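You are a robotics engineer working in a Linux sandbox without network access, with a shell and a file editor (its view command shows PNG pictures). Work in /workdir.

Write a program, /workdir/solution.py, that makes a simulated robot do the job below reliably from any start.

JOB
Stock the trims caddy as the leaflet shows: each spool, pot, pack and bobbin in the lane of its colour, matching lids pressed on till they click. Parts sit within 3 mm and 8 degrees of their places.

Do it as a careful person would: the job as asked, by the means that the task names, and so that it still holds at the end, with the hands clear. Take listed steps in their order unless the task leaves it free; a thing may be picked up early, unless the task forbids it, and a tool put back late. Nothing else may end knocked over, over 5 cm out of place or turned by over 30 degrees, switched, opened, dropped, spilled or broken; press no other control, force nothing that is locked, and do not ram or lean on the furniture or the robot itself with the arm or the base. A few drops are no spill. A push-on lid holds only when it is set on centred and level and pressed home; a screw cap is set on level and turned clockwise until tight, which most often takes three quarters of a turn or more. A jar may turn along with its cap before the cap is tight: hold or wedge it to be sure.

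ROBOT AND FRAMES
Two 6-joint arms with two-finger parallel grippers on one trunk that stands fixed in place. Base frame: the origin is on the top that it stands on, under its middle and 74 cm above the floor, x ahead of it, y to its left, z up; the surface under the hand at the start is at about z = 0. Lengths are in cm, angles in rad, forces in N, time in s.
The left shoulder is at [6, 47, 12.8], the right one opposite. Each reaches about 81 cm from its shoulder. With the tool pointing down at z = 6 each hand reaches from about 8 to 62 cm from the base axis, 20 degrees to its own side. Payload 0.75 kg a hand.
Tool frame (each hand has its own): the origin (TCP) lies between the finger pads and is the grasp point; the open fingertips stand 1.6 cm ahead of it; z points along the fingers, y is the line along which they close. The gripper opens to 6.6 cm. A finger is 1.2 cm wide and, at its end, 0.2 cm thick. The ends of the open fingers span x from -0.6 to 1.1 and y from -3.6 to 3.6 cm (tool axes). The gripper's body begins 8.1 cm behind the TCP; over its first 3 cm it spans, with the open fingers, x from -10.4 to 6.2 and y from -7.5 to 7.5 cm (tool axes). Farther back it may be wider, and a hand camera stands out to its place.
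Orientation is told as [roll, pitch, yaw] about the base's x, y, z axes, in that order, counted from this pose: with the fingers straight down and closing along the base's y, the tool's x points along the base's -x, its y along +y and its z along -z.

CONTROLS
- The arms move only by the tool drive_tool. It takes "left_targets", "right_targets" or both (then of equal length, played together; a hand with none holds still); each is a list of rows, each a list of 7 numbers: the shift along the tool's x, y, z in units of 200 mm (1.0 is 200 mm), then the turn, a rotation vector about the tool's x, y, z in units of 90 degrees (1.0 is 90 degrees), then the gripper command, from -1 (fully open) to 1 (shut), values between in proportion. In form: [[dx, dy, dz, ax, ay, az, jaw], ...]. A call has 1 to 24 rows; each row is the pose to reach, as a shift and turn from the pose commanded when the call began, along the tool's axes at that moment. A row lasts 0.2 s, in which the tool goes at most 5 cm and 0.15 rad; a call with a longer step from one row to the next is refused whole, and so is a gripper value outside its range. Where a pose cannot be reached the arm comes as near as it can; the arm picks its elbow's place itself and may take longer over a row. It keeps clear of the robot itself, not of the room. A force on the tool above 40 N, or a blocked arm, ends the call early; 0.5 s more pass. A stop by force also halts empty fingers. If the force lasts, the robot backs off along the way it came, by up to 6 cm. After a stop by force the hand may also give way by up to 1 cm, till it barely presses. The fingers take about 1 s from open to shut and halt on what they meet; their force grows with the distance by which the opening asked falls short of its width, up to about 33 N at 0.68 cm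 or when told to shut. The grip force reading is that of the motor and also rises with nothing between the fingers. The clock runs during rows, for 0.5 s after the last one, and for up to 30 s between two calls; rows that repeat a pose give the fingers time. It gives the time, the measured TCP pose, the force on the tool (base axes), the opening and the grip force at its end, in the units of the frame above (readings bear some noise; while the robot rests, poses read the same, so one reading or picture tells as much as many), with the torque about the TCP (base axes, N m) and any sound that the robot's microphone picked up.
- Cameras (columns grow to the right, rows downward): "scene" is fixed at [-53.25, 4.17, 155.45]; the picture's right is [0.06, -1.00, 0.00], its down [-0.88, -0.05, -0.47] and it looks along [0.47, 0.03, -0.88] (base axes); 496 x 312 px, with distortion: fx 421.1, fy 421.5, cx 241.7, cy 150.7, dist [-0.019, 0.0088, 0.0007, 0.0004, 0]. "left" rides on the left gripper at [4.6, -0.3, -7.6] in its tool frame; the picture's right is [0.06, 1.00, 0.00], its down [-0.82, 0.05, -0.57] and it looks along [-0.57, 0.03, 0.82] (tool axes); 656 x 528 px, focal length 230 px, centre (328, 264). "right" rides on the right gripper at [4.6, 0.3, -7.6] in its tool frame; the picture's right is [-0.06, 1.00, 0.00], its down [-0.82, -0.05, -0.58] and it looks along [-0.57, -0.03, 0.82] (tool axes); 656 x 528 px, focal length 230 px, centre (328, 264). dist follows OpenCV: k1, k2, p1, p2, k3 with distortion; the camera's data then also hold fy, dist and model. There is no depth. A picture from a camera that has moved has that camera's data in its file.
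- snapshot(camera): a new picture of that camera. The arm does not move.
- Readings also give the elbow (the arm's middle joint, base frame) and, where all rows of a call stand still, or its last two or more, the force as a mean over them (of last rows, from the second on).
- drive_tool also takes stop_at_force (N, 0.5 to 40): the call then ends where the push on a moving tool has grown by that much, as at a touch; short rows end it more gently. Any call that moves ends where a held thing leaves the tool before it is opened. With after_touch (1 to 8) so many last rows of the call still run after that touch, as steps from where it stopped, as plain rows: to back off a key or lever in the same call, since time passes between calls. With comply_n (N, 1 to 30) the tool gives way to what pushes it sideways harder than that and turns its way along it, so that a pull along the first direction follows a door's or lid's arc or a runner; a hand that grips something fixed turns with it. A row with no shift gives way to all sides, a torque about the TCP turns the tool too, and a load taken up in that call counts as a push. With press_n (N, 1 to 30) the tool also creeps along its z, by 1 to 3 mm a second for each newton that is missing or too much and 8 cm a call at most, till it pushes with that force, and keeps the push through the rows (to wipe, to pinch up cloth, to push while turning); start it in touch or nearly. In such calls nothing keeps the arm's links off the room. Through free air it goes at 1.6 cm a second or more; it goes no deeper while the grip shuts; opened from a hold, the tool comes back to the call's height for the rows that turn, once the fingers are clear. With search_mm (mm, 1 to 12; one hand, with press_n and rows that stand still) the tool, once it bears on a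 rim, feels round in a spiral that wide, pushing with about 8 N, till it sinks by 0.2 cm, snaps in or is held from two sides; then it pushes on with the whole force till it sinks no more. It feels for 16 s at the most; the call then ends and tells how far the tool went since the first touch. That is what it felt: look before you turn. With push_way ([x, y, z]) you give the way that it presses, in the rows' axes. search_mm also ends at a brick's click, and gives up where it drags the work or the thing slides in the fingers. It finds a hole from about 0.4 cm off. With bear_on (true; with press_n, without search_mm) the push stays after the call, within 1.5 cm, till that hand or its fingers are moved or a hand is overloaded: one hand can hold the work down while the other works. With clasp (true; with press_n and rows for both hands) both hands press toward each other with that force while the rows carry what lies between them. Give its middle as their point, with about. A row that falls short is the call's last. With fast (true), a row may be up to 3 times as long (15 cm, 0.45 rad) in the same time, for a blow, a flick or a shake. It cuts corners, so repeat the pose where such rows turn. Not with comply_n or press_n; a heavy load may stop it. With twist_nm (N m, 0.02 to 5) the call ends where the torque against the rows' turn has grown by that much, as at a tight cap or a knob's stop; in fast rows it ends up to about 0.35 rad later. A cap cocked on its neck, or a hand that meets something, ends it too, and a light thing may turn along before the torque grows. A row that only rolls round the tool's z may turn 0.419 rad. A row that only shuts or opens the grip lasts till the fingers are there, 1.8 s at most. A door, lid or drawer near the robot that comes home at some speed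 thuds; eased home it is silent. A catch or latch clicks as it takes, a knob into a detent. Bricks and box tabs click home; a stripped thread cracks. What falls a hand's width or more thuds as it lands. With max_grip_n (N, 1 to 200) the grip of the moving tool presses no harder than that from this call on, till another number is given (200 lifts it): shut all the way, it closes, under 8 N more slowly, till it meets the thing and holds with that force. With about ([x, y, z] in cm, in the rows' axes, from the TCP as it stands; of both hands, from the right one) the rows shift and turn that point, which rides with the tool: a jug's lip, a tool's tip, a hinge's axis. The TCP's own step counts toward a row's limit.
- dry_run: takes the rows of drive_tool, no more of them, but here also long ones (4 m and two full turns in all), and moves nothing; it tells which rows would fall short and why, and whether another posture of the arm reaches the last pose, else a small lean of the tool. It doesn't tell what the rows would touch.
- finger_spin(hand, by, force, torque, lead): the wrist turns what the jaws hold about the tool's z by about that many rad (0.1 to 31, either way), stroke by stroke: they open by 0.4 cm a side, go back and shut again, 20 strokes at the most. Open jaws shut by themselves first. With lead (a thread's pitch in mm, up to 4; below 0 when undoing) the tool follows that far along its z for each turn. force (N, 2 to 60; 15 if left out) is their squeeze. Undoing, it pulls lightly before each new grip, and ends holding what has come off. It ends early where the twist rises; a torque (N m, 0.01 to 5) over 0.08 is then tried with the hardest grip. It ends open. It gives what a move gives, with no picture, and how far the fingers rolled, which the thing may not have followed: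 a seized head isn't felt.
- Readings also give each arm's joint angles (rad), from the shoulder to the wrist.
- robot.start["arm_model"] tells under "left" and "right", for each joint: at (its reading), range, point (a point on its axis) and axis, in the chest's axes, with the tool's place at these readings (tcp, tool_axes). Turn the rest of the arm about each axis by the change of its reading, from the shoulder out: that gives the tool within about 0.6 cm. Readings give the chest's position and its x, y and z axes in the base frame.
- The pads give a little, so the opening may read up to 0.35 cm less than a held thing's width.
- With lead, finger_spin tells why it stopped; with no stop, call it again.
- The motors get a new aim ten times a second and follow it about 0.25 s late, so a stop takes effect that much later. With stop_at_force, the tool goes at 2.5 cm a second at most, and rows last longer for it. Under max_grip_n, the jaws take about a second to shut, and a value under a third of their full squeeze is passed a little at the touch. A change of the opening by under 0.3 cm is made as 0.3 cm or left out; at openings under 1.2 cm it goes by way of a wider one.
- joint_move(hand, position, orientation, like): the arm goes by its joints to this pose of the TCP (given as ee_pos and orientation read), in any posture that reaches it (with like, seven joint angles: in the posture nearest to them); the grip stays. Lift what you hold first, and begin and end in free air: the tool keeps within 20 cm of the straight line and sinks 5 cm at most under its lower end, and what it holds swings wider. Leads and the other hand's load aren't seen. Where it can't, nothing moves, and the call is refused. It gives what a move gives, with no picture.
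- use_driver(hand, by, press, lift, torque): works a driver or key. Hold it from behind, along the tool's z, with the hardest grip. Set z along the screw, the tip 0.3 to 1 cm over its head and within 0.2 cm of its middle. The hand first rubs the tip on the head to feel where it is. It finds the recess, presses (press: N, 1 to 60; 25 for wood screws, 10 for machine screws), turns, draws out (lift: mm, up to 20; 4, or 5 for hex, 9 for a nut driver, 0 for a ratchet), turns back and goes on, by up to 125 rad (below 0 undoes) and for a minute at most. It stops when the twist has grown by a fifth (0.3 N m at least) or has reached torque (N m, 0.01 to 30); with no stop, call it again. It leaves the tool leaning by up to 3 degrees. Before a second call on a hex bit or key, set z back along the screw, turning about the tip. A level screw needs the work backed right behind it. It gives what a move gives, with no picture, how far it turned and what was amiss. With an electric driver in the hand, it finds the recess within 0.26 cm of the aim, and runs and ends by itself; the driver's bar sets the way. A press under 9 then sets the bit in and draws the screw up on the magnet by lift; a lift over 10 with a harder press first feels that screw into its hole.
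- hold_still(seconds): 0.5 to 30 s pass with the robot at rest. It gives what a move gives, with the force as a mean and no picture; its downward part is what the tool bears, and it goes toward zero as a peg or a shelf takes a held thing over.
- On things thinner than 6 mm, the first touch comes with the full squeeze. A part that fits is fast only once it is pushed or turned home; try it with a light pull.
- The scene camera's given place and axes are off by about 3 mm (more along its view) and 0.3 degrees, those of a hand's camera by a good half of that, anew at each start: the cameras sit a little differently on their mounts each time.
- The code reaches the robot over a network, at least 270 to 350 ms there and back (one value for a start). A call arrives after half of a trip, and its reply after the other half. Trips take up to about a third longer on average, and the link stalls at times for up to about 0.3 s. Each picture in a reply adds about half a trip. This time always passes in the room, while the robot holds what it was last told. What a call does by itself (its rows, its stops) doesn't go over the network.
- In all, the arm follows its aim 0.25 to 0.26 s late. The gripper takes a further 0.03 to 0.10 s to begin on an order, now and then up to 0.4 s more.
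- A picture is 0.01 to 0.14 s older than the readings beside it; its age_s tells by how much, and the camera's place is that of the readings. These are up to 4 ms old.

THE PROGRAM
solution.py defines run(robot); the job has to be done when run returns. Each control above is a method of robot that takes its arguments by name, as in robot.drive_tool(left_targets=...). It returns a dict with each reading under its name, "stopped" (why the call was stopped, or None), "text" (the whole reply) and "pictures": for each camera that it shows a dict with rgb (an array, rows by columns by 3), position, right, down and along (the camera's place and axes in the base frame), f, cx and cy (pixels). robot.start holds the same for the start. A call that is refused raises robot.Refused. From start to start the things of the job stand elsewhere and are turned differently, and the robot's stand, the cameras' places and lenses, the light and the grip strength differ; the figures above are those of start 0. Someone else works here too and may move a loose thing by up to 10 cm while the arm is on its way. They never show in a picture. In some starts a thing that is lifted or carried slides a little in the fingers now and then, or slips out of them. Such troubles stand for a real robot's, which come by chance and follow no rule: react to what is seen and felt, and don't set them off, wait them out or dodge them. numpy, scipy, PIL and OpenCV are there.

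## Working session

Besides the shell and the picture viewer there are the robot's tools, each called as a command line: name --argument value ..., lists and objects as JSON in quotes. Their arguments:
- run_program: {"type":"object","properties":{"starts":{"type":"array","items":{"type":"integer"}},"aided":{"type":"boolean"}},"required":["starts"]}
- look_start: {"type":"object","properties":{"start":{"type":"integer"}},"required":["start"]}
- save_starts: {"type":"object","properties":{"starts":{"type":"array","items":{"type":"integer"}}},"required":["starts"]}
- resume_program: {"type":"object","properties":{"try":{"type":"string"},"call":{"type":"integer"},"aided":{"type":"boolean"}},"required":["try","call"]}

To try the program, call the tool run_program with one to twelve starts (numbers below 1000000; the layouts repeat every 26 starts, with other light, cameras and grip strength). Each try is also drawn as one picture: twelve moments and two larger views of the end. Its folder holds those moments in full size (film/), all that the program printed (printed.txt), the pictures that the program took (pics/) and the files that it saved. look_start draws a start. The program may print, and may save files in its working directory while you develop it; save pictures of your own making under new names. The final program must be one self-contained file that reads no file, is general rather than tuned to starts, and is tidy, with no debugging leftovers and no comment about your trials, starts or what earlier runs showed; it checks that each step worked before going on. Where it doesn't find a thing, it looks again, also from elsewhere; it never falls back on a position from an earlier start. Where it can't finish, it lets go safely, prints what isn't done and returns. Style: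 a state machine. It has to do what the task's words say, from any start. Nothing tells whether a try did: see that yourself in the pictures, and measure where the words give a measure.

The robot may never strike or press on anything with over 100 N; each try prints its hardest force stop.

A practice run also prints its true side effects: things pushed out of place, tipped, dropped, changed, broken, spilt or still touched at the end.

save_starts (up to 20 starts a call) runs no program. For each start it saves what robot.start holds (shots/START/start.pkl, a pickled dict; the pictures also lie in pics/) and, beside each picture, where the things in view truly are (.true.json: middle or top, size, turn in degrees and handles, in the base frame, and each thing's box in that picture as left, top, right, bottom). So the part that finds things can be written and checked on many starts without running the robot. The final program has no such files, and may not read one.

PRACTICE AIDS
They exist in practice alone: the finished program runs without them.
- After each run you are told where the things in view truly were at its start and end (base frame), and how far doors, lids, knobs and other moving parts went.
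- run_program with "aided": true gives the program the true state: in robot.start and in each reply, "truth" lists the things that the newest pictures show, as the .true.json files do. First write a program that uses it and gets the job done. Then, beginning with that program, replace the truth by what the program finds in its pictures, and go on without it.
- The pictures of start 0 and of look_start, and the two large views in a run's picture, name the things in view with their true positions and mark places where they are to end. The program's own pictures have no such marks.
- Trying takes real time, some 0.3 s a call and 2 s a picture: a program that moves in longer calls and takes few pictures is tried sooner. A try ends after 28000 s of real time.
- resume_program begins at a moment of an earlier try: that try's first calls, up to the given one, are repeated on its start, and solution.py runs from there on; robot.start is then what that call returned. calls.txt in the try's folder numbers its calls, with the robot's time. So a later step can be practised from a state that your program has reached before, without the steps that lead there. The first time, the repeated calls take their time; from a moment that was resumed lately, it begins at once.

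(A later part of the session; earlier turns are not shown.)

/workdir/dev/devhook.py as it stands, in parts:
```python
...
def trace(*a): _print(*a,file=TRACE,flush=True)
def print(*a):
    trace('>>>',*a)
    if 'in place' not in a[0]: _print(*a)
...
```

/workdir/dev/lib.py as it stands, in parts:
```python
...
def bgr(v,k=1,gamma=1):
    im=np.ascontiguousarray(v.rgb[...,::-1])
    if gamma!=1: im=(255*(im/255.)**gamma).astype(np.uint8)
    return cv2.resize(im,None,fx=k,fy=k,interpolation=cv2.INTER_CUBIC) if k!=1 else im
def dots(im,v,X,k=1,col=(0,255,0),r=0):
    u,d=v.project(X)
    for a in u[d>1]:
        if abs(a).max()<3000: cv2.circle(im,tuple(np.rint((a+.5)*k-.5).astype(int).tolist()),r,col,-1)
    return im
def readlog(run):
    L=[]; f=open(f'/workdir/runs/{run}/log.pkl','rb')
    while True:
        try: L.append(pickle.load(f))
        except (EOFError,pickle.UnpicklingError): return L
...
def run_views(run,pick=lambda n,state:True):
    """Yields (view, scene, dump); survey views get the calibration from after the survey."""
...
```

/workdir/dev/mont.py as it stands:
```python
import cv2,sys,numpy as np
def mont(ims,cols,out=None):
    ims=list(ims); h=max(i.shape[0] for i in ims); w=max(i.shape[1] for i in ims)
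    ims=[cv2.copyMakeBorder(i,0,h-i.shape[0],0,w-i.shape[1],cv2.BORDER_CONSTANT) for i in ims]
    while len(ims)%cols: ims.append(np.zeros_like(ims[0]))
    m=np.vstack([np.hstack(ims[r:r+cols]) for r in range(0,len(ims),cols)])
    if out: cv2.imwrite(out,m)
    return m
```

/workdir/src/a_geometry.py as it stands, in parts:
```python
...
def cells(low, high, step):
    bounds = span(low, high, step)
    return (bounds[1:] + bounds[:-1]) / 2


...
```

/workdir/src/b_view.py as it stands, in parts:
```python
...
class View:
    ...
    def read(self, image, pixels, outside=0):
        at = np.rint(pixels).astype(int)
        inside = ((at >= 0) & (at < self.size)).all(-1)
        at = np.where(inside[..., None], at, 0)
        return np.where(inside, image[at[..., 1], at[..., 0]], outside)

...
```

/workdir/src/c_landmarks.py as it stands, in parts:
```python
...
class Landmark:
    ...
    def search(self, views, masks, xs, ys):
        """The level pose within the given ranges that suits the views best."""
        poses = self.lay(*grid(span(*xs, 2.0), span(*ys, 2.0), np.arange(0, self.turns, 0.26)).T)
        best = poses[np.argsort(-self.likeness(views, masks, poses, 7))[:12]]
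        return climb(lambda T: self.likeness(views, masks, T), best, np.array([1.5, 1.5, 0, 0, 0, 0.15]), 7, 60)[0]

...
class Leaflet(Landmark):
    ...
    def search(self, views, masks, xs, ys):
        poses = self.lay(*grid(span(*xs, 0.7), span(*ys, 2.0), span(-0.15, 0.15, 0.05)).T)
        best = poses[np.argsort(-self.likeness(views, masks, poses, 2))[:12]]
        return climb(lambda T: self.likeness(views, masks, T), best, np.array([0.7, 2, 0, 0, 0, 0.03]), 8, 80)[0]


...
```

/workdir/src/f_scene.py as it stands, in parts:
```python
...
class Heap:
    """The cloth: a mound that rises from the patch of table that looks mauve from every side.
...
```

View /workdir/v/a.png

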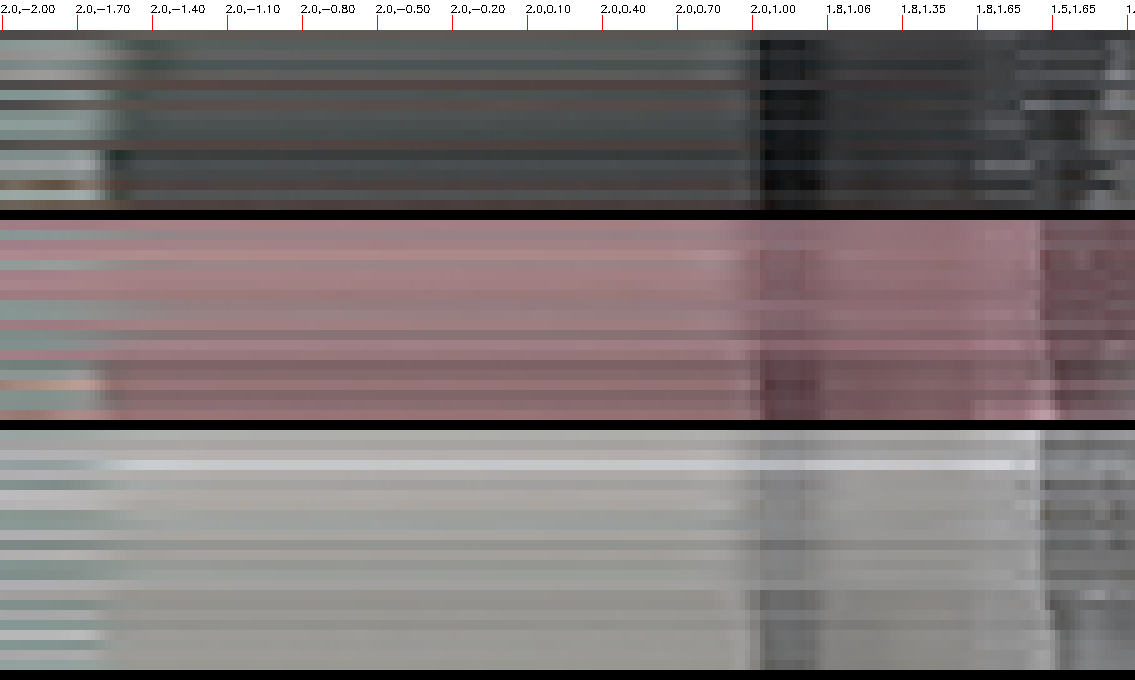

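```bash
cd /workdir; cat > /tmp/a.py <<'E'
exec(open('/workdir/dev/lib.py').read())
for run in sorted(os.listdir('runs')):
    if run[:3] not in('017','014'): continue
    N={}
    for e in readlog(run):
        for t in (e.get('r') or {}).get('truth') or []: N.setdefault(t['name'],t)
    print(run,[(k,t['centre'],t.get('top_z',t.get('size'))) for k,t in N.items() if k.split()[-1] not in('bobbin','pot','lid','pack','spool','caddy','board') and 'leaflet' not in k])
E
python /tmp/a.py; ls shots | wc -l; python - <<'E'
import json,glob,collections
C=collections.Counter()
for d in glob.glob('/workdir/shots/*'):
    N=set()
    for f in glob.glob(d+'/**/*.true.json',recursive=True):
        j=json.load(open(f)); j=j if isinstance(j,list) else j.get('things',j)
        N|={t['name'] for t in j}
    C.update(N)
print([(k,n) for k,n in C.items() if k.split()[-1] not in('bobbin','pot','lid','pack','spool')])
E
```

```text
014_start13 [('pink sleep shorts', [33.9, 56.0, 3.2], 9.5)]
014_start2 [('pink sleep shorts', [33.9, 56.0, 3.2], 9.5)]
017_start26 [('pink sleep shorts', [28.9, 66.0, 3.2], 9.5)]
017_start27 []
017_start29 [('pink sleep shorts', [33.9, 56.0, 3.2], 9.5)]
017_start33 [('pink sleep shorts', [33.9, 66.0, 3.2], 9.5), ('clamp frame', [44.2, 54.5, -16.3], [24.0, 14.0, 4.7])]
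017_start35 [('pink sleep shorts', [33.9, 56.0, 3.2], 9.5)]
017_start37 [('pink sleep shorts', [33.9, 56.0, 3.2], 9.5)]
017_start41 [('pink sleep shorts', [33.9, 56.0, 3.2], 9.5)]
017_start43 [('pink sleep shorts', [33.9, 56.0, 3.2], 9.5)]
26
[('trims caddy', 26), ('pot board', 8), ('spool board', 2), ('trims caddy leaflet', 1)]
```

```bash
cd /workdir; cat > /tmp/a.py <<'E'
exec(open('/workdir/dev/lib.py').read())
ims=[]
for run in('017_start35','017_start41','017_start26','017_start27'):
    V=[v for v,sc,d in run_views(run,lambda n,s:s=='survey')]; hp=Heap(V)
    print(run,hp.cells.min(0),hp.cells.max(0),len(hp.cells))
    for v in (V[-7],V[-2]):
        im=bgr(v,1,.7); c=hp.cells; top=c[[not (c==p+(0,0,1)).all(1).any() for p in c]]; dots(im,v,top,1,(0,255,255),1); ims.append(cv2.resize(im,None,fx=.5,fy=.5,interpolation=cv2.INTER_AREA))
cv2.imwrite('/workdir/v/a.png',np.vstack([np.hstack(ims[::2]),np.hstack(ims[1::2])]))
E
python /tmp/a.py
```

```text
017_start35 [18. 46.  0.] [49. 78.  8.] 3923
017_start41 [19. 47.  0.] [50. 78.  8.] 3753
017_start26 [13. 56.  0.] [43. 78.  8.] 1554
017_start27 [19. 51.  0.] [51. 78.  8.] 3656
```

View /workdir/v/a.png

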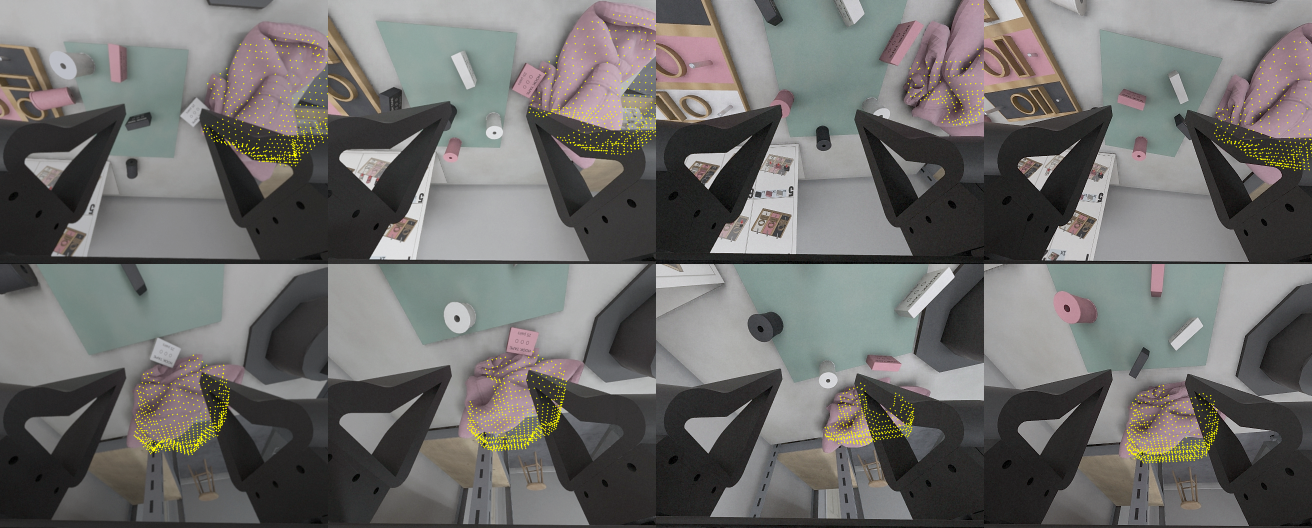

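```bash
cd /workdir; cat > /tmp/a.py <<'E'
import re,glob,numpy as np,collections
R=collections.defaultdict(list)
for f in glob.glob('/workdir/runs/01[47]_*/trace.txt'):
    L=open(f).read().splitlines(); part=None; last=None; searched=False
    for l in L:
        m=re.search(r'approach (\w+) (\w+)',l)
        if m: part=m[2]; searched=False
        if 'search_mm' in l: searched=True
        if '   held' in l and 'BIAS' not in l: pass
        m=re.search(r'slide #\d+ z [\d.]+ \[\s*(\S+)\s+(\S+)\s+(\S+?)\s*\] \[\s*(\S+)\s+(\S+)\s+(\S+?)\s*\]',l)
        if m: last=(float(m[3])-1,float(m[6]))
        if re.search(r'\] (release|press)',l) and last:
            t=re.search(r'seat \[\s*\S+\s+\S+\s+(\S+?)\s*\]',l)
            if not searched: R[part].append((*last,float(t[1]) if t else np.nan))
            last=None
for k,v in R.items(): print(k,' '.join('%.0f/%.0fN/%.0f'%(a,b,c*10) for a,b,c in sorted(v)))
E
python /tmp/a.py
```

```text
bobbin -2/2N/1 -1/0N/0 -1/3N/1 -1/4N/0 -1/2N/0 -1/2N/1 -1/11N/0 -1/2N/1 -1/2N/1 -1/10N/0 -0/1N/0 -0/2N/1 0/2N/2 0/1N/2 1/2N/1 1/3N/0 1/2N/1 1/2N/3 1/8N/0 2/2N/4 3/1N/4 12/18N/15
pot -2/-1N/2 -1/2N/1 -1/2N/0 -1/6N/0 -1/2N/0 -1/2N/0 -1/6N/0 -1/0N/0 -1/7N/0 -0/2N/1 -0/2N/0 -0/0N/0 -0/1N/0 -0/2N/1 -0/2N/0 -0/2N/0 -0/4N/0 0/-0N/1 0/2N/0 0/-1N/1 0/1N/2 0/2N/1 0/3N/6 0/11N/0 1/7N/0 1/8N/0 1/3N/2 1/2N/2 2/13N/0 5/-2N/6
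lid 1/4N/nan 1/-1N/nan 1/3N/nan 1/12N/nan 1/1N/nan 1/5N/nan 1/11N/nan 1/5N/nan 1/7N/nan 1/4N/nan 1/5N/nan 1/6N/nan 1/13N/nan 1/4N/nan 1/10N/nan 1/5N/nan 1/6N/nan 2/13N/nan 2/5N/nan 2/6N/nan 2/8N/nan 2/2N/nan 2/10N/nan 3/7N/nan 3/8N/nan 3/11N/nan 4/13N/nan 4/12N/nan 4/8N/nan
pack -2/4N/1 -2/5N/0 -2/2N/2 -2/4N/0 -1/1N/1 -1/6N/1 -1/2N/2 -1/3N/0 -0/1N/3 -0/1N/0 -0/2N/4 -0/2N/4 -0/2N/1 0/2N/3 0/1N/2 0/8N/0 0/1N/2 0/9N/0 0/2N/4 0/10N/0 1/2N/3 1/2N/3 1/12N/0 1/8N/0 4/15N/14 4/0N/18 7/15N/11 8/17N/14
spool -2/8N/0 -1/7N/0 -1/2N/0 -1/2N/1 -1/5N/0 -0/2N/1 -0/2N/1 -0/8N/0 0/2N/1 0/1N/1 0/3N/1 0/1N/0 0/2N/1 0/6N/0 1/1N/1 1/1N/1 1/1N/1 1/2N/1 1/2N/2 1/2N/2 1/4N/0 1/1N/2 2/2N/4 2/2N/4 2/2N/4 3/2N/4 4/0N/4
```

```bash
cd /workdir; ls; wc -l src/*.py; df -h /workdir | tail -1; ls dev
```

```text
bak
dev
pics
runs
shots
solution.py
src
start0
v
  168 src/a_geometry.py
  235 src/b_view.py
  184 src/c_landmarks.py
  122 src/d_shapes.py
  137 src/e_arm.py
  137 src/f_scene.py
  272 src/g_finding.py
  259 src/h_planning.py
  104 src/i_survey.py
  324 src/j_job.py
 1942 total
/dev/vda        252G  3.9G   78G   5% /
base0.py
build.py
c.pkl
c1.py
cal0.pkl
cal1.pkl
cal15.pkl
cal17.pkl
cal22.pkl
cal24.pkl
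cal3.pkl
cal4.pkl
cal6.pkl
cal9.pkl
devhook.py
ed.py
fing.py
fitcaddy.py
held.pkl
kin0.py
kinerr.pkl
kinerr.py
kinfit.py
lib.py
mk_held.py
mont.py
parts0.pkl
parts1.pkl
parts15.pkl
parts17.pkl
parts22.pkl
parts24.pkl
parts3.pkl
parts4.pkl
parts6.pkl
parts9.pkl
pecks.py
plot.py
show.py
t_bundle.py
t_cal.py
t_dims.py
t_f.py
t_find.py
t_fing.py
t_fric.py
t_held.py
t_held2.py
t_pin.py
t_plan.py
t_seat.py
t_stairs.py
tr.sh
x0.py
x1.py
x2.py
x3.py
x4.py
x5.py
x6.py
```

```bash
cd /workdir; cat src/a_geometry.py src/e_arm.py
```

```text
"""Stock the trims caddy in the leaflet's order: bobbins, pots, lids, packs, spools.

Lengths are in cm and angles in rad. A pose is a 4 x 4 matrix; most helpers also take stacks of them.
"""
import copy
from dataclasses import dataclass
from functools import cached_property
from itertools import product

import cv2
import numpy as np
from scipy.ndimage import binary_closing, binary_fill_holes, distance_transform_edt, gaussian_filter1d, label, map_coordinates
from scipy.optimize import least_squares
from scipy.spatial.transform import Rotation

cv2.setNumThreads(1)


# ---------------------------------------------------------------- geometry

UP = np.array([0.0, 0.0, 1.0])
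DOWNWARD = np.diag([-1.0, 1.0, -1.0])


def unit(v):
    return v / (np.linalg.norm(v, axis=-1, keepdims=True) + 1e-12)


def turn(axis, angle):
    """Rotation matrices about the x (0), y (1) or z (2) axis."""
    i, j = (axis + 1) % 3, (axis + 2) % 3
    R = np.zeros(np.shape(angle) + (3, 3))
    R[..., axis, axis] = 1
    R[..., i, i] = R[..., j, j] = np.cos(angle)
    R[..., j, i] = np.sin(angle)
    R[..., i, j] = -np.sin(angle)
    return R


def rotation(vector):
    vector = np.array(vector, float)
    return Rotation.from_rotvec(vector.reshape(-1, 3)).as_matrix().reshape(vector.shape + (3,))


def frame(R=np.eye(3), p=(0, 0, 0)):
    T = np.zeros(np.broadcast_shapes(np.shape(R)[:-2], np.shape(p)[:-1]) + (4, 4))
    T[..., :3, :3], T[..., :3, 3], T[..., 3, 3] = R, p, 1
    return T


def shift(x=0.0, y=0.0, z=0.0):
    return frame(p=(x, y, z))


def invert(T):
    Rt = np.swapaxes(T[..., :3, :3], -1, -2)
    return frame(Rt, -(Rt @ T[..., :3, 3:])[..., 0])


def carry(T, points):
    return points @ np.swapaxes(T[..., :3, :3], -1, -2) + T[..., None, :3, 3]


def nudge(step):
    """The pose made of a shift and a rotation vector."""
    step = np.asarray(step, float)
    return frame(rotation(step[..., 3:]), step[..., :3])


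def step_between(A, B):
    """The shift and rotation vector that lead from A to B, in the axes of A."""
    D = invert(A) @ B
    spin = Rotation.from_matrix(D[..., :3, :3].reshape(-1, 3, 3)).as_rotvec()
    return np.concatenate([D[..., :3, 3], spin.reshape(D.shape[:-2] + (3,))], -1)


def covariance(pose, about, sigmas):
    """The covariance, in a pose's own axes, of independent shifts and turns along the axes of another frame."""
    D = invert(pose) @ about
    R = D[:3, :3]
    J = np.block([[R, np.cross(D[:3, 3], R.T).T], [np.zeros((3, 3)), R]])
    return J @ np.diag(np.square(sigmas)) @ J.T


def distance(A, B):
    return np.linalg.norm(A[..., :3, 3] - B[..., :3, 3], axis=-1)


def heading(T):
    return np.arctan2(T[..., 1, 0], T[..., 0, 0])


def slant(T):
    """The angle between a pose's z axis and the vertical."""
    return np.arccos(np.clip(T[..., 2, 2], -1, 1))


def aim(yaw, lean=0.0, roll=0.0):
    """A tool orientation whose fingers lean from straight down toward the given heading."""
    return turn(2, yaw) @ turn(1, -np.asarray(lean)) @ DOWNWARD @ turn(2, roll)


def grid(*axes):
    return np.stack(np.meshgrid(*axes, indexing="ij"), -1).reshape(-1, len(axes))


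def span(low, high, step):
    return np.linspace(low, high, int(np.ceil(abs(high - low) / step - 1e-9)) + 1)


def cells(low, high, step):
    bounds = span(low, high, step)
    return (bounds[1:] + bounds[:-1]) / 2


def ramp(values, low, high):
    return np.clip((values - low) / (high - low), 0, 1)


# ---------------------------------------------------------------- arm kinematics

SHOULDERS = {"left": np.array([6, 47, 12.8]), "right": np.array([6, -47, 12.8])}
UPPER_ARM = np.array([5.955, 0, 30.0])
FOREARM, HAND = 30.0, 19.97
WRIST_TO_TOOL = np.array([[0, 0, 1.0], [0, 1, 0], [-1, 0, 0]])


def arm_chain(shoulder, q):
    """Elbow, wrist and tool pose for the six joint angles."""
    upper = turn(2, q[..., 0]) @ turn(1, q[..., 1])
    elbow = shoulder + upper @ UPPER_ARM
    fore = upper @ turn(1, q[..., 2] - np.pi / 2)
    wrist = elbow + FOREARM * fore[..., 0]
    hand = fore @ turn(0, q[..., 3]) @ turn(1, q[..., 4]) @ turn(0, q[..., 5])
    return elbow, wrist, frame(hand @ WRIST_TO_TOOL, wrist + HAND * hand[..., 0])


def arm_joints(shoulder, T):
    """Joint angles for a tool pose; NaN where it is out of reach."""
    wrist = T[..., :3, 3] - HAND * T[..., :3, 2] - shoulder
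    radius, height = np.hypot(wrist[..., 0], wrist[..., 1]), wrist[..., 2]
    far, upper = np.hypot(radius, height), np.linalg.norm(UPPER_ARM)
    cosine = (upper ** 2 + far ** 2 - FOREARM ** 2) / (2 * upper * far)
    rise = np.arctan2(radius, height) - np.arccos(np.where(abs(cosine) <= 1, cosine, np.nan))
    waist = np.arctan2(wrist[..., 1], wrist[..., 0])
    lift = rise - np.arctan2(UPPER_ARM[0], UPPER_ARM[2])
    dip = np.arctan2(radius - upper * np.sin(rise), height - upper * np.cos(rise))
    fore = turn(2, waist) @ turn(1, dip - np.pi / 2)
    M = np.swapaxes(fore, -1, -2) @ T[..., :3, :3] @ WRIST_TO_TOOL.T
    return np.stack([waist, lift, dip - lift, np.arctan2(M[..., 1, 0], -M[..., 2, 0]),
                     np.arccos(np.clip(M[..., 0, 0], -1, 1)), np.arctan2(M[..., 0, 1], M[..., 0, 2])], -1)


class Calibration:
    """How an arm's true tool pose differs from its readings: joint, base and tool offsets."""

    SPREAD = np.r_[0.012, 0.015, 0.02, 0.035, 0.04, 0.04, [0.5] * 3, [0.004] * 3, [0.25] * 3, [0.005] * 3]

    def __init__(self, side, offsets=np.zeros(18)):
        self.offsets = offsets
        self.base = shift(*SHOULDERS[side]) @ nudge(offsets[6:12])
        self.tip = nudge(offsets[12:])

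    def pose(self, q):
        return self.base @ arm_chain(np.zeros(3), q + self.offsets[:6])[2] @ self.tip

    def joints(self, T):
        return arm_joints(np.zeros(3), invert(self.base) @ T @ invert(self.tip)) - self.offsets[:6]


# ---------------------------------------------------------------- driving an arm

OPEN = 6.6
# Half the play that friction leaves between each joint and its command.
PLAY = np.array([2.3, 13.0, 6.5, 3.0, 3.5, 4.0]) / 1000
# The hand behind the fingers, as opposite corners of boxes in the tool frame: rail, bracket, camera and motor.
HAND_BOXES = np.array([[[-2.3, -7.5, -10.5], [2.3, 7.5, -8.1]], [[-10.8, -2.1, -13.0], [-3.5, 2.1, -9.6]],
                       [[3.2, -2.5, -11.2], [6.2, 2.5, -7.9]], [[-3.3, -3.3, -17.0], [3.3, 3.3, -12.0]]])


class Setback(Exception):
    """A step did not work out."""


class Arm:
    def __init__(self, robot, side):
        self.robot, self.side, self.shoulder = robot, side, SHOULDERS[side]
        self.calibration = Calibration(side)
        self.opening, self.adrift, self.snapped = OPEN, True, False
        self.note(robot.start)
        self.command, self.sag = self.q, np.zeros(6)
        picture = robot.start["pictures"][side]
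        axes = Rotation.from_matrix(np.array([picture[k] for k in ("right", "down", "along")]).T).as_matrix()
        self.mount = invert(self.pose) @ frame(axes, picture["position"])
        self.table_colour = table_colour([picture["rgb"]])

    def note(self, reply):
        turned = Rotation.from_euler("xyz", reply[self.side + "_orientation"]).as_matrix()
        self.q = arm_joints(self.shoulder, frame(turned @ DOWNWARD, reply[self.side + "_ee_pos"]))
        self.gap = reply[self.side + "_finger_gap"]
        self.force = np.array(reply[self.side + "_wrist_force"])
        self.snapped |= any(sound in str(reply.get("heard")) for sound in ("snap", "click"))

    @property
    def pose(self):
        return self.calibration.pose(self.q)

    @property
    def holding(self):
        return self.opening == 0 and self.gap > 0.5

    def joint_points(self, q):
        """The bend in the upper arm, the elbow and the wrist."""
        elbow, wrist, _ = arm_chain(self.shoulder, q)
        bend = elbow - (turn(2, q[..., 0]) @ turn(1, q[..., 1]))[..., 0] * UPPER_ARM[0]
        return bend, elbow, wrist

    def links(self):
        bend, elbow, wrist = self.joint_points(self.q)
        fingers = [[-2.4, -6, -8], [3.1, 6, FINGER_TIP]]
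        boxes = [Body(Block(*(high - low) / 2), self.pose @ shift(*(high + low) / 2))
                 for low, high in np.vstack([HAND_BOXES, [fingers]])]
        return [link(self.shoulder, bend, 4.0), link(bend, wrist, 4.5)] + boxes

    def picture(self):
        return self.robot.snapshot(camera=self.side)["pictures"][self.side]

    def play(self, path, **options):
        """Run through joint angles, a row each. A stop is a setback, unless the options ask for contact."""
        before = self.q
        way = path[-1] - (path[-3] if len(path) > 2 else self.command)
        for k in range(0, len(path), 24):
            chunk = np.asarray(path[k:k + 24])
            steps = step_between(arm_chain(self.shoulder, self.command)[2], arm_chain(self.shoulder, chunk)[2])
            rows = np.c_[steps[:, :3] / 20, steps[:, 3:] / (np.pi / 2), np.full(len(steps), 1 - 2 * self.opening / OPEN)]
            reply = self.robot.drive_tool(**{self.side + "_targets": rows.tolist()}, **options)
            self.note(reply)
            if reply["stopped"] or "press_n" in options:
                self.command, self.adrift = self.q, True
                if options:
                    return
                raise Setback(reply["stopped"].split(";")[0])
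            self.command = chunk[-1]
        trail, moved = self.q - self.command, self.q - before
        trust = np.where(moved * way > 0, np.clip(abs(moved) / 0.004, 0, 0.6) + np.clip(abs(moved) / 0.2, 0, 0.4), 0)
        self.sag = self.sag + trust * (trail + np.sign(moved) * PLAY - self.sag)
        self.sag = np.clip(self.sag, trail - PLAY - 0.002, trail + PLAY + 0.002)

    def anchor(self):
        """Make the commanded pose known exactly, by sending the arm to where it is."""
        T = arm_chain(self.shoulder, self.q)[2]
        self.command, self.adrift = self.q, False
        angles = Rotation.from_matrix(T[:3, :3] @ DOWNWARD).as_euler("xyz")
        self.note(self.robot.joint_move(hand=self.side, position=T[:3, 3].tolist(), orientation=angles.tolist()))

    def follow(self, corners, speed=3.0, **options):
        """Glide through a list of joint angles at up to speed cm a row, easing in and out."""
        corners = np.vstack([self.command, corners])
        dense = np.vstack([corners[:1]] + [np.linspace(a, b, 21)[1:] for a, b in zip(corners, corners[1:])])
        poses = arm_chain(self.shoulder, dense)[2]
        steps = step_between(poses[:-1], poses[1:])
        efforts = np.max([np.linalg.norm(steps[:, :3], axis=1) / speed,
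                          np.linalg.norm(steps[:, 3:], axis=1) / min(0.125, 0.06 * speed),
                          abs(np.diff(dense, axis=0)).max(1) / 0.14], 0)
        progress = np.r_[0, np.cumsum(efforts + 1e-9)]
        count = int(np.ceil(progress[-1])) + (2 if progress[-1] > 1 else 0)
        paces = np.minimum(1, 0.4 * np.minimum(np.arange(count) + 1, count - np.arange(count)))
        while paces.sum() < progress[-1]:
            paces = np.insert(paces, len(paces) // 2, 1)
        marks = np.cumsum(paces) * progress[-1] / paces.sum()
        self.play(np.array([np.interp(marks, progress, joint) for joint in dense.T]).T, **options)

    def line(self, start, end):
        """Joint angles along the straight way between two tool poses."""
        step = step_between(start, end)
        count = int(max(np.linalg.norm(step[:3]) / 1.5, np.linalg.norm(step[3:]) / 0.1)) + 1
        path = self.calibration.joints(start @ nudge(np.linspace(0, 1, count + 1)[1:, None] * step))
        if not np.isfinite(path).all():
            raise Setback("a pose is out of reach")
        return path

    def lead(self, goal, start):
        """The command that brings the joints from start to goal in spite of their friction."""
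        way = goal - start
        return goal - np.where(abs(way) > 0.0007, self.sag - np.sign(way) * PLAY, self.q - self.command)

    def slide(self, target, speed=1.5, **options):
        """Move the tool along a straight line."""
        path = self.line(self.pose, target)
        self.follow([self.lead(q, before) for q, before in zip(path, np.vstack([self.q, path]))], speed, **options)

    def settle(self, target, within=0.18, tries=2):
        """Close the gap that friction leaves between the tool and its target."""
        for _ in range(tries):
            if distance(self.pose, target) < within:
                break
            self.slide(target, 0.3)

    def grip(self, opening):
        self.opening = opening
        self.play([self.command])

    def press(self, force, **options):
        """Push straight down."""
        self.play([self.command] * 5, press_n=force, push_way=(-self.pose[2, :3]).tolist(), **options)
```

```bash
cd /workdir; cat src/j_job.py
```

```text
# ---------------------------------------------------------------- the job

MOST_SETBACKS, MOST_SEARCHES = 9, 4


class Job:
    """The state machine. Each state is a method that returns the next one, or None at the end."""

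    def __init__(self, robot):
        self.robot, self.scene = robot, Scene(robot)
        self.arm = self.scene.arms[0]
        self.part = self.move = self.hold = self.place = None
        self.surveys = self.inspections = self.setbacks_running = 0

    def run(self):
        state = self.wake
        while state:
            try:
                state, self.setbacks_running = state(), 0
            except (Setback, self.robot.Refused) as setback:
                print(f"{self.part.name if self.part else 'survey'}: {setback}")
                self.setbacks_running += 1
                if self.part:
                    self.part.setbacks += 1
                state = self.recover if self.setbacks_running < 4 else self.finish if state != self.finish else None
        left = [part.name for part in self.scene.parts if not part.seated]
        print("Not done: " + ", ".join(left) if left else "The caddy is stocked.")

    # ------------------------------------------------------------ states

    def wake(self):
        """Bring both arms to their parking places and set their cameras' white balance."""
        for arm in self.scene.arms:
            travel(self.scene, arm, view_pose(arm, *PARKED))
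            arm.table_colour = table_colour([arm.picture()["rgb"], self.robot.start["pictures"][arm.side]["rgb"]])
        return self.survey

    def survey(self):
        self.surveys += 1
        if self.surveys > 3:
            return self.finish
        survey(self.scene, [(0, 0, 0), (-5, 0, 2), (3, 0, 3)][self.surveys - 1])
        return self.choose

    def choose(self):
        """Take the next part in the leaflet's order, once every part that went missing has been looked for."""
        for self.part in self.scene.parts:
            if self.part.pose is None and self.part.searches < 2:
                return self.seek
        waiting = [part for part in self.scene.parts if not part.seated and part.setbacks < MOST_SETBACKS
                   and (part.pose is not None or part.searches < MOST_SEARCHES)
                   and (part.kind != "lid" or self.scene.part("pot", part.colour).seated)]
        if not waiting:
            self.part = None
            return self.inspect
        self.part = min(waiting, key=lambda part: (KINDS.index(part.kind), part.setbacks // 3))
        return self.seek if self.part.pose is None else self.approach

    def seek(self):
        """Look for a part round the place where it was last seen, or else all over the table."""
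        scene, part = self.scene, self.part
        part.searches += 1
        if part.last_seen is not None and part.searches % 2:
            views = self.look_round(part.last_seen, 4, 19 + part.searches)
            xs, ys = part.last_seen[:2, None] + (-15, 15)
        else:
            views, offset = [], shift(*(part.searches - 2) * np.array([-1, 0, 1.0]))
            for self.arm in (self.arm, scene.other(self.arm)):
                views += tour(scene, self.arm, [offset @ view_pose(self.arm, *place) for place in (OVERVIEW, *SWEEP)])
            xs, ys = TABLE_XS, 0.88 * scene.sides()
        self.review(views)
        find(scene, views, xs, ys)
        return self.choose

    def approach(self):
        """Bring a hand over the part and see that it is still there."""
        scene, part = self.scene, self.part
        self.move = plan_move(scene, part)
        if self.move is None:
            part.lose()
            raise Setback("there is no way to take it to its place")
        self.arm = arm = self.move.arm
        park(scene, scene.other(arm))
        arm.opening = OPEN
        travel(scene, arm, self.move.tool(part.pose) @ shift(z=-STANDOFF))
        views = [scene.look(arm)]
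        if self.caddy_has_moved(views[0]):
            return self.find_caddy
        self.follow_part(views)
        arm.opening = self.move.grip.openings()[0]
        arm.slide(self.move.tool(part.pose) @ shift(z=-3.8))
        self.follow_part(views + [scene.look(arm)])
        return self.grasp

    def grasp(self):
        arm, part, grip = self.arm, self.part, self.move.grip
        target = self.move.tool(part.pose)
        part.failed_grasps.append(target)
        arm.slide(target @ shift(z=-1.3), 0.8)
        arm.slide(target, 0.5)
        arm.settle(target)
        miss = step_between(target, arm.pose)
        part.lose()
        if np.linalg.norm(miss[:3]) > 0.5:
            raise Setback("the fingers met something on the way")
        arm.grip(0)
        if not -0.55 < arm.gap - grip.widths[0] < 0.15:
            arm.grip(grip.openings()[0])
            raise Setback("the fingers did not close on it")
        self.hold = invert(grip.poses[0] @ nudge(miss * (1, 0, 1, 0, 1, 0)))
        arm.slide(shift(z=2.5) @ arm.pose, 0.8)
        arm.slide(shift(z=3) @ arm.pose)
        part.failed_grasps.pop()
        self.look_at_load()
        return self.carry

    def carry(self):
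        """Bring the part over its seat, or over a rest on the table if it has to be taken anew."""
        scene, arm, part = self.scene, self.arm, self.part
        grip = Grips(invert(self.hold)[None], self.move.grip.widths, np.zeros(1))
        seating = self.move.rest is None and part.setbacks < MOST_SETBACKS
        goal = scene.caddy.pose @ part.seat if seating else self.move.rest
        costs, turned = ([np.inf], None) if goal is None else reach_for(scene, arm, part, goal, grip, seating)
        if costs[0] > self.move.cost + 8:
            seating, turned = False, [any_rest(scene, arm, part, grip)]
        travel(scene, arm, shift(z=STANDOFF if seating else 4) @ turned[0] @ grip.poses[0], carry(self.hold, part.shape.skin))
        view = self.look_at_load()
        if self.caddy_has_moved(view):
            return self.find_caddy
        self.place = invert(scene.caddy.pose) @ turned[0] if seating else turned[0]
        return self.insert if seating else self.set_down

    def set_down(self):
        arm, target = self.arm, self.place @ invert(self.hold)
        arm.slide(shift(z=1) @ target, 0.8)
        arm.slide(shift(z=-0.15) @ target, 0.3)
        self.part.pose, self.part.failed_grasps = shift(*(arm.pose @ self.hold - self.place)[:2, 3]) @ self.place, []
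        self.part.transfers += 1
        self.part.setbacks += self.part.transfers > 3
        self.let_go()
        return self.choose

    def insert(self):
        """Lower the part on to its pin or into its pocket, aiming by a picture that shows both."""
        scene, arm, part = self.scene, self.arm, self.part
        seat = scene.caddy.pose @ self.place

        def lower(height, speed=0.3):
            """Send the foot to a height over the mouth of its seat, and tell at what height it ends."""
            arm.slide(shift(z=part.depth + height) @ seat @ invert(self.hold), speed)
            return (arm.pose @ self.hold - seat)[2, 3] - part.depth

        for peck in range(4):
            lower(2.3, 0.8)
            view = self.look_at_load()
            fit = scene.caddy.sight(view, self.mask(view), scene.caddy.pose, 0.2)
            if fit.support < 0.35:
                return self.find_caddy
            scene.move_caddy(fit.pose)
            seat = fit.pose @ self.place
            for height in (1.6, 0.95, 0.3):
                lower(height)
            entered = -0.15 if part.kind == "lid" else -0.3
            reached = lower(-0.5)
            if reached > entered and arm.force[2] < 7:
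                reached = lower(-0.9)
            if reached > entered and peck > (part.kind == "lid"):
                arm.press(4, search_mm=3)
                reached = (arm.pose @ self.hold - seat)[2, 3] - part.depth
            if reached < entered:
                lower(-part.depth - 0.1, 0.4)
                return self.press if part.kind == "lid" else self.release
            lower(3, 0.8)
        raise Setback("it does not go in")

    def press(self):
        arm = self.arm
        for force in (18, 30, 30):
            if not arm.snapped:
                arm.press(force)
        if not arm.snapped:
            arm.play(arm.line(arm.pose, shift(z=-2.5) @ arm.pose), stop_at_force=40)
        if not arm.snapped:
            raise Setback("it did not click")
        return self.release

    def release(self):
        """Let go of the part and see that it sits where it should."""
        part = self.part
        part.last_seen = (self.arm.pose @ self.hold)[:3, 3]
        self.let_go()
        if not self.check_seat(part, [self.scene.look(self.arm)]):
            raise Setback("it does not show in its place")
        print(f"{part.name}: in place")
        return self.choose

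    def find_caddy(self):
        """Find the caddy again, from higher up."""
        scene, arm = self.scene, self.arm
        load = carry(self.hold, self.part.shape.skin) if arm.holding else None
        middle = scene.caddy.pose[:3, 3]
        for dx, dy in ((0, 6), (-7, 12), (7, 12)):
            try:
                travel(scene, arm, shift(*middle[:2]) @ view_pose(arm, 4 + dx, dy, 20, -0.3, 0.2), load)
            except Setback:
                continue
            view = scene.look(arm)
            found = search_caddy(view, self.mask(view, seated=False))
            if found:
                scene.move_caddy(found[1].pose)
                return self.carry if arm.holding else self.choose
        raise Setback("the caddy is not to be seen")

    def inspect(self):
        """Look over the whole caddy once more, and go back to whatever is not in its place."""
        self.inspections += 1
        seated = [part for part in self.scene.parts if part.seated]
        if self.inspections > 3 or not seated:
            return self.finish
        views = self.look_round(self.scene.caddy.pose[:3, 3], 4, 22)
        for part in seated:
            covered = part.kind == "pot" and self.scene.part("lid", part.colour).seated
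            if not covered and not self.check_seat(part, views):
                print(f"{part.name}: needs a closer look")
                part.lose()
        return self.finish if all(part.seated for part in seated) else self.choose

    def recover(self):
        """Get clear after a setback, and go on with the part if it is still in the hand."""
        arm, part = self.arm, self.part
        if self.scene.leaflet.pose is None:
            return self.survey
        if arm.holding:
            arm.slide(shift(z=max(0.0, 10 - (arm.pose @ self.hold)[2, 3])) @ arm.pose, 0.8)
            return self.carry if part.setbacks < MOST_SETBACKS + 3 else self.finish
        if arm.opening == 0:
            part.last_seen = arm.pose[:3, 3] * (1, 1, 0) + 2 * UP
            arm.grip(self.move.grip.openings()[0])
        if arm.pose[2, 3] < 9:
            arm.slide(arm.pose @ shift(z=-3.5), 0.8)
        return self.choose

    def finish(self):
        """Lower whatever is still held, let go and take both hands away."""
        arm = self.arm
        if arm.holding:
            gap = self.scene.gap_under(self.part.shape, arm.pose @ self.hold)
            arm.slide(shift(z=-gap) @ arm.pose, 0.5, stop_at_force=15)
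            self.let_go()
        for arm in (arm, self.scene.other(arm)):
            park(self.scene, arm)

    # ------------------------------------------------------------ steps that several states share

    def mask(self, view, seated=True):
        """Where a view is free of the fingers, their load and the parts."""
        load = [Body(self.part.shape, view.tool @ self.hold)] if self.arm.holding else []
        return view.mask(load + [part for part in self.scene.known() if seated or not part.seated])

    def caddy_has_moved(self, view):
        fit = self.scene.caddy.sight(view, self.mask(view), self.scene.caddy.pose, 0.35)
        if fit.count > 150 and fit.support > 0.45:
            self.scene.move_caddy(fit.pose)
        return fit.count > 150 and fit.support < 0.3

    def follow_part(self, views):
        fit = track(self.scene, self.part, views)
        if fit.support < FAIR or distance(fit.pose, self.part.pose) > 1.5:
            self.part.lose()
            raise Setback("it is not where it was")
        self.part.pose = levelled(self.scene, self.part, fit.pose)

    def look_at_load(self):
        view = self.scene.look(self.arm)
        fit = fit_held(self.part, view, self.hold)
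        if not self.arm.holding:
            raise Setback("it has slipped out")
        if fit.support > 0.3:
            self.hold = invert(view.tool) @ fit.pose
        self.arm.snapped = False
        return view

    def let_go(self):
        arm = self.arm
        arm.grip(self.move.grip.openings()[0])
        arm.slide(arm.pose @ shift(z=-2.5), 0.6)
        arm.slide(arm.pose @ shift(z=-3))

    def look_round(self, point, count, away):
        """Views of a point from several sides, by the arm that is nearer to it."""
        self.arm = min(self.scene.arms, key=lambda arm: np.linalg.norm(point - arm.shoulder) - 8 * (arm is self.arm))
        park(self.scene, self.scene.other(self.arm))
        return tour(self.scene, self.arm, vantages(self.scene, self.arm, point, count, away))

    def check_seat(self, part, views):
        """Whether some view shows the part on its seat; if so it is noted as seated."""
        for view in views:
            caddy = self.scene.caddy.sight(view, self.mask(view), self.scene.caddy.pose, 0.25)
            fit = fit_seated(self.scene, part, view, caddy.pose)
            error = step_between(caddy.pose @ part.seat, fit.pose)
            if (caddy.support > 0.3 and fit.support > FAIR and fit.count > 30 and np.linalg.norm(error[:3]) < 0.3
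                    and np.linalg.norm(error[3:]) < 0.12):
                part.seated, part.pose = True, self.scene.caddy.pose @ part.seat
                return True
        return False

    def review(self, views):
        """Bring the scene up to date with new views: the caddy, missing parts on their seats and moved parts."""
        scene = self.scene
        for view in views:
            found = self.caddy_has_moved(view) and search_caddy(view, self.mask(view, seated=False))
            if found:
                scene.move_caddy(found[1].pose)
        for part in scene.parts:
            if part.pose is None:
                self.check_seat(part, views)
            elif not part.seated and has_gone(scene, part, views):
                part.lose()


def run(robot):
    Job(robot).run()
```

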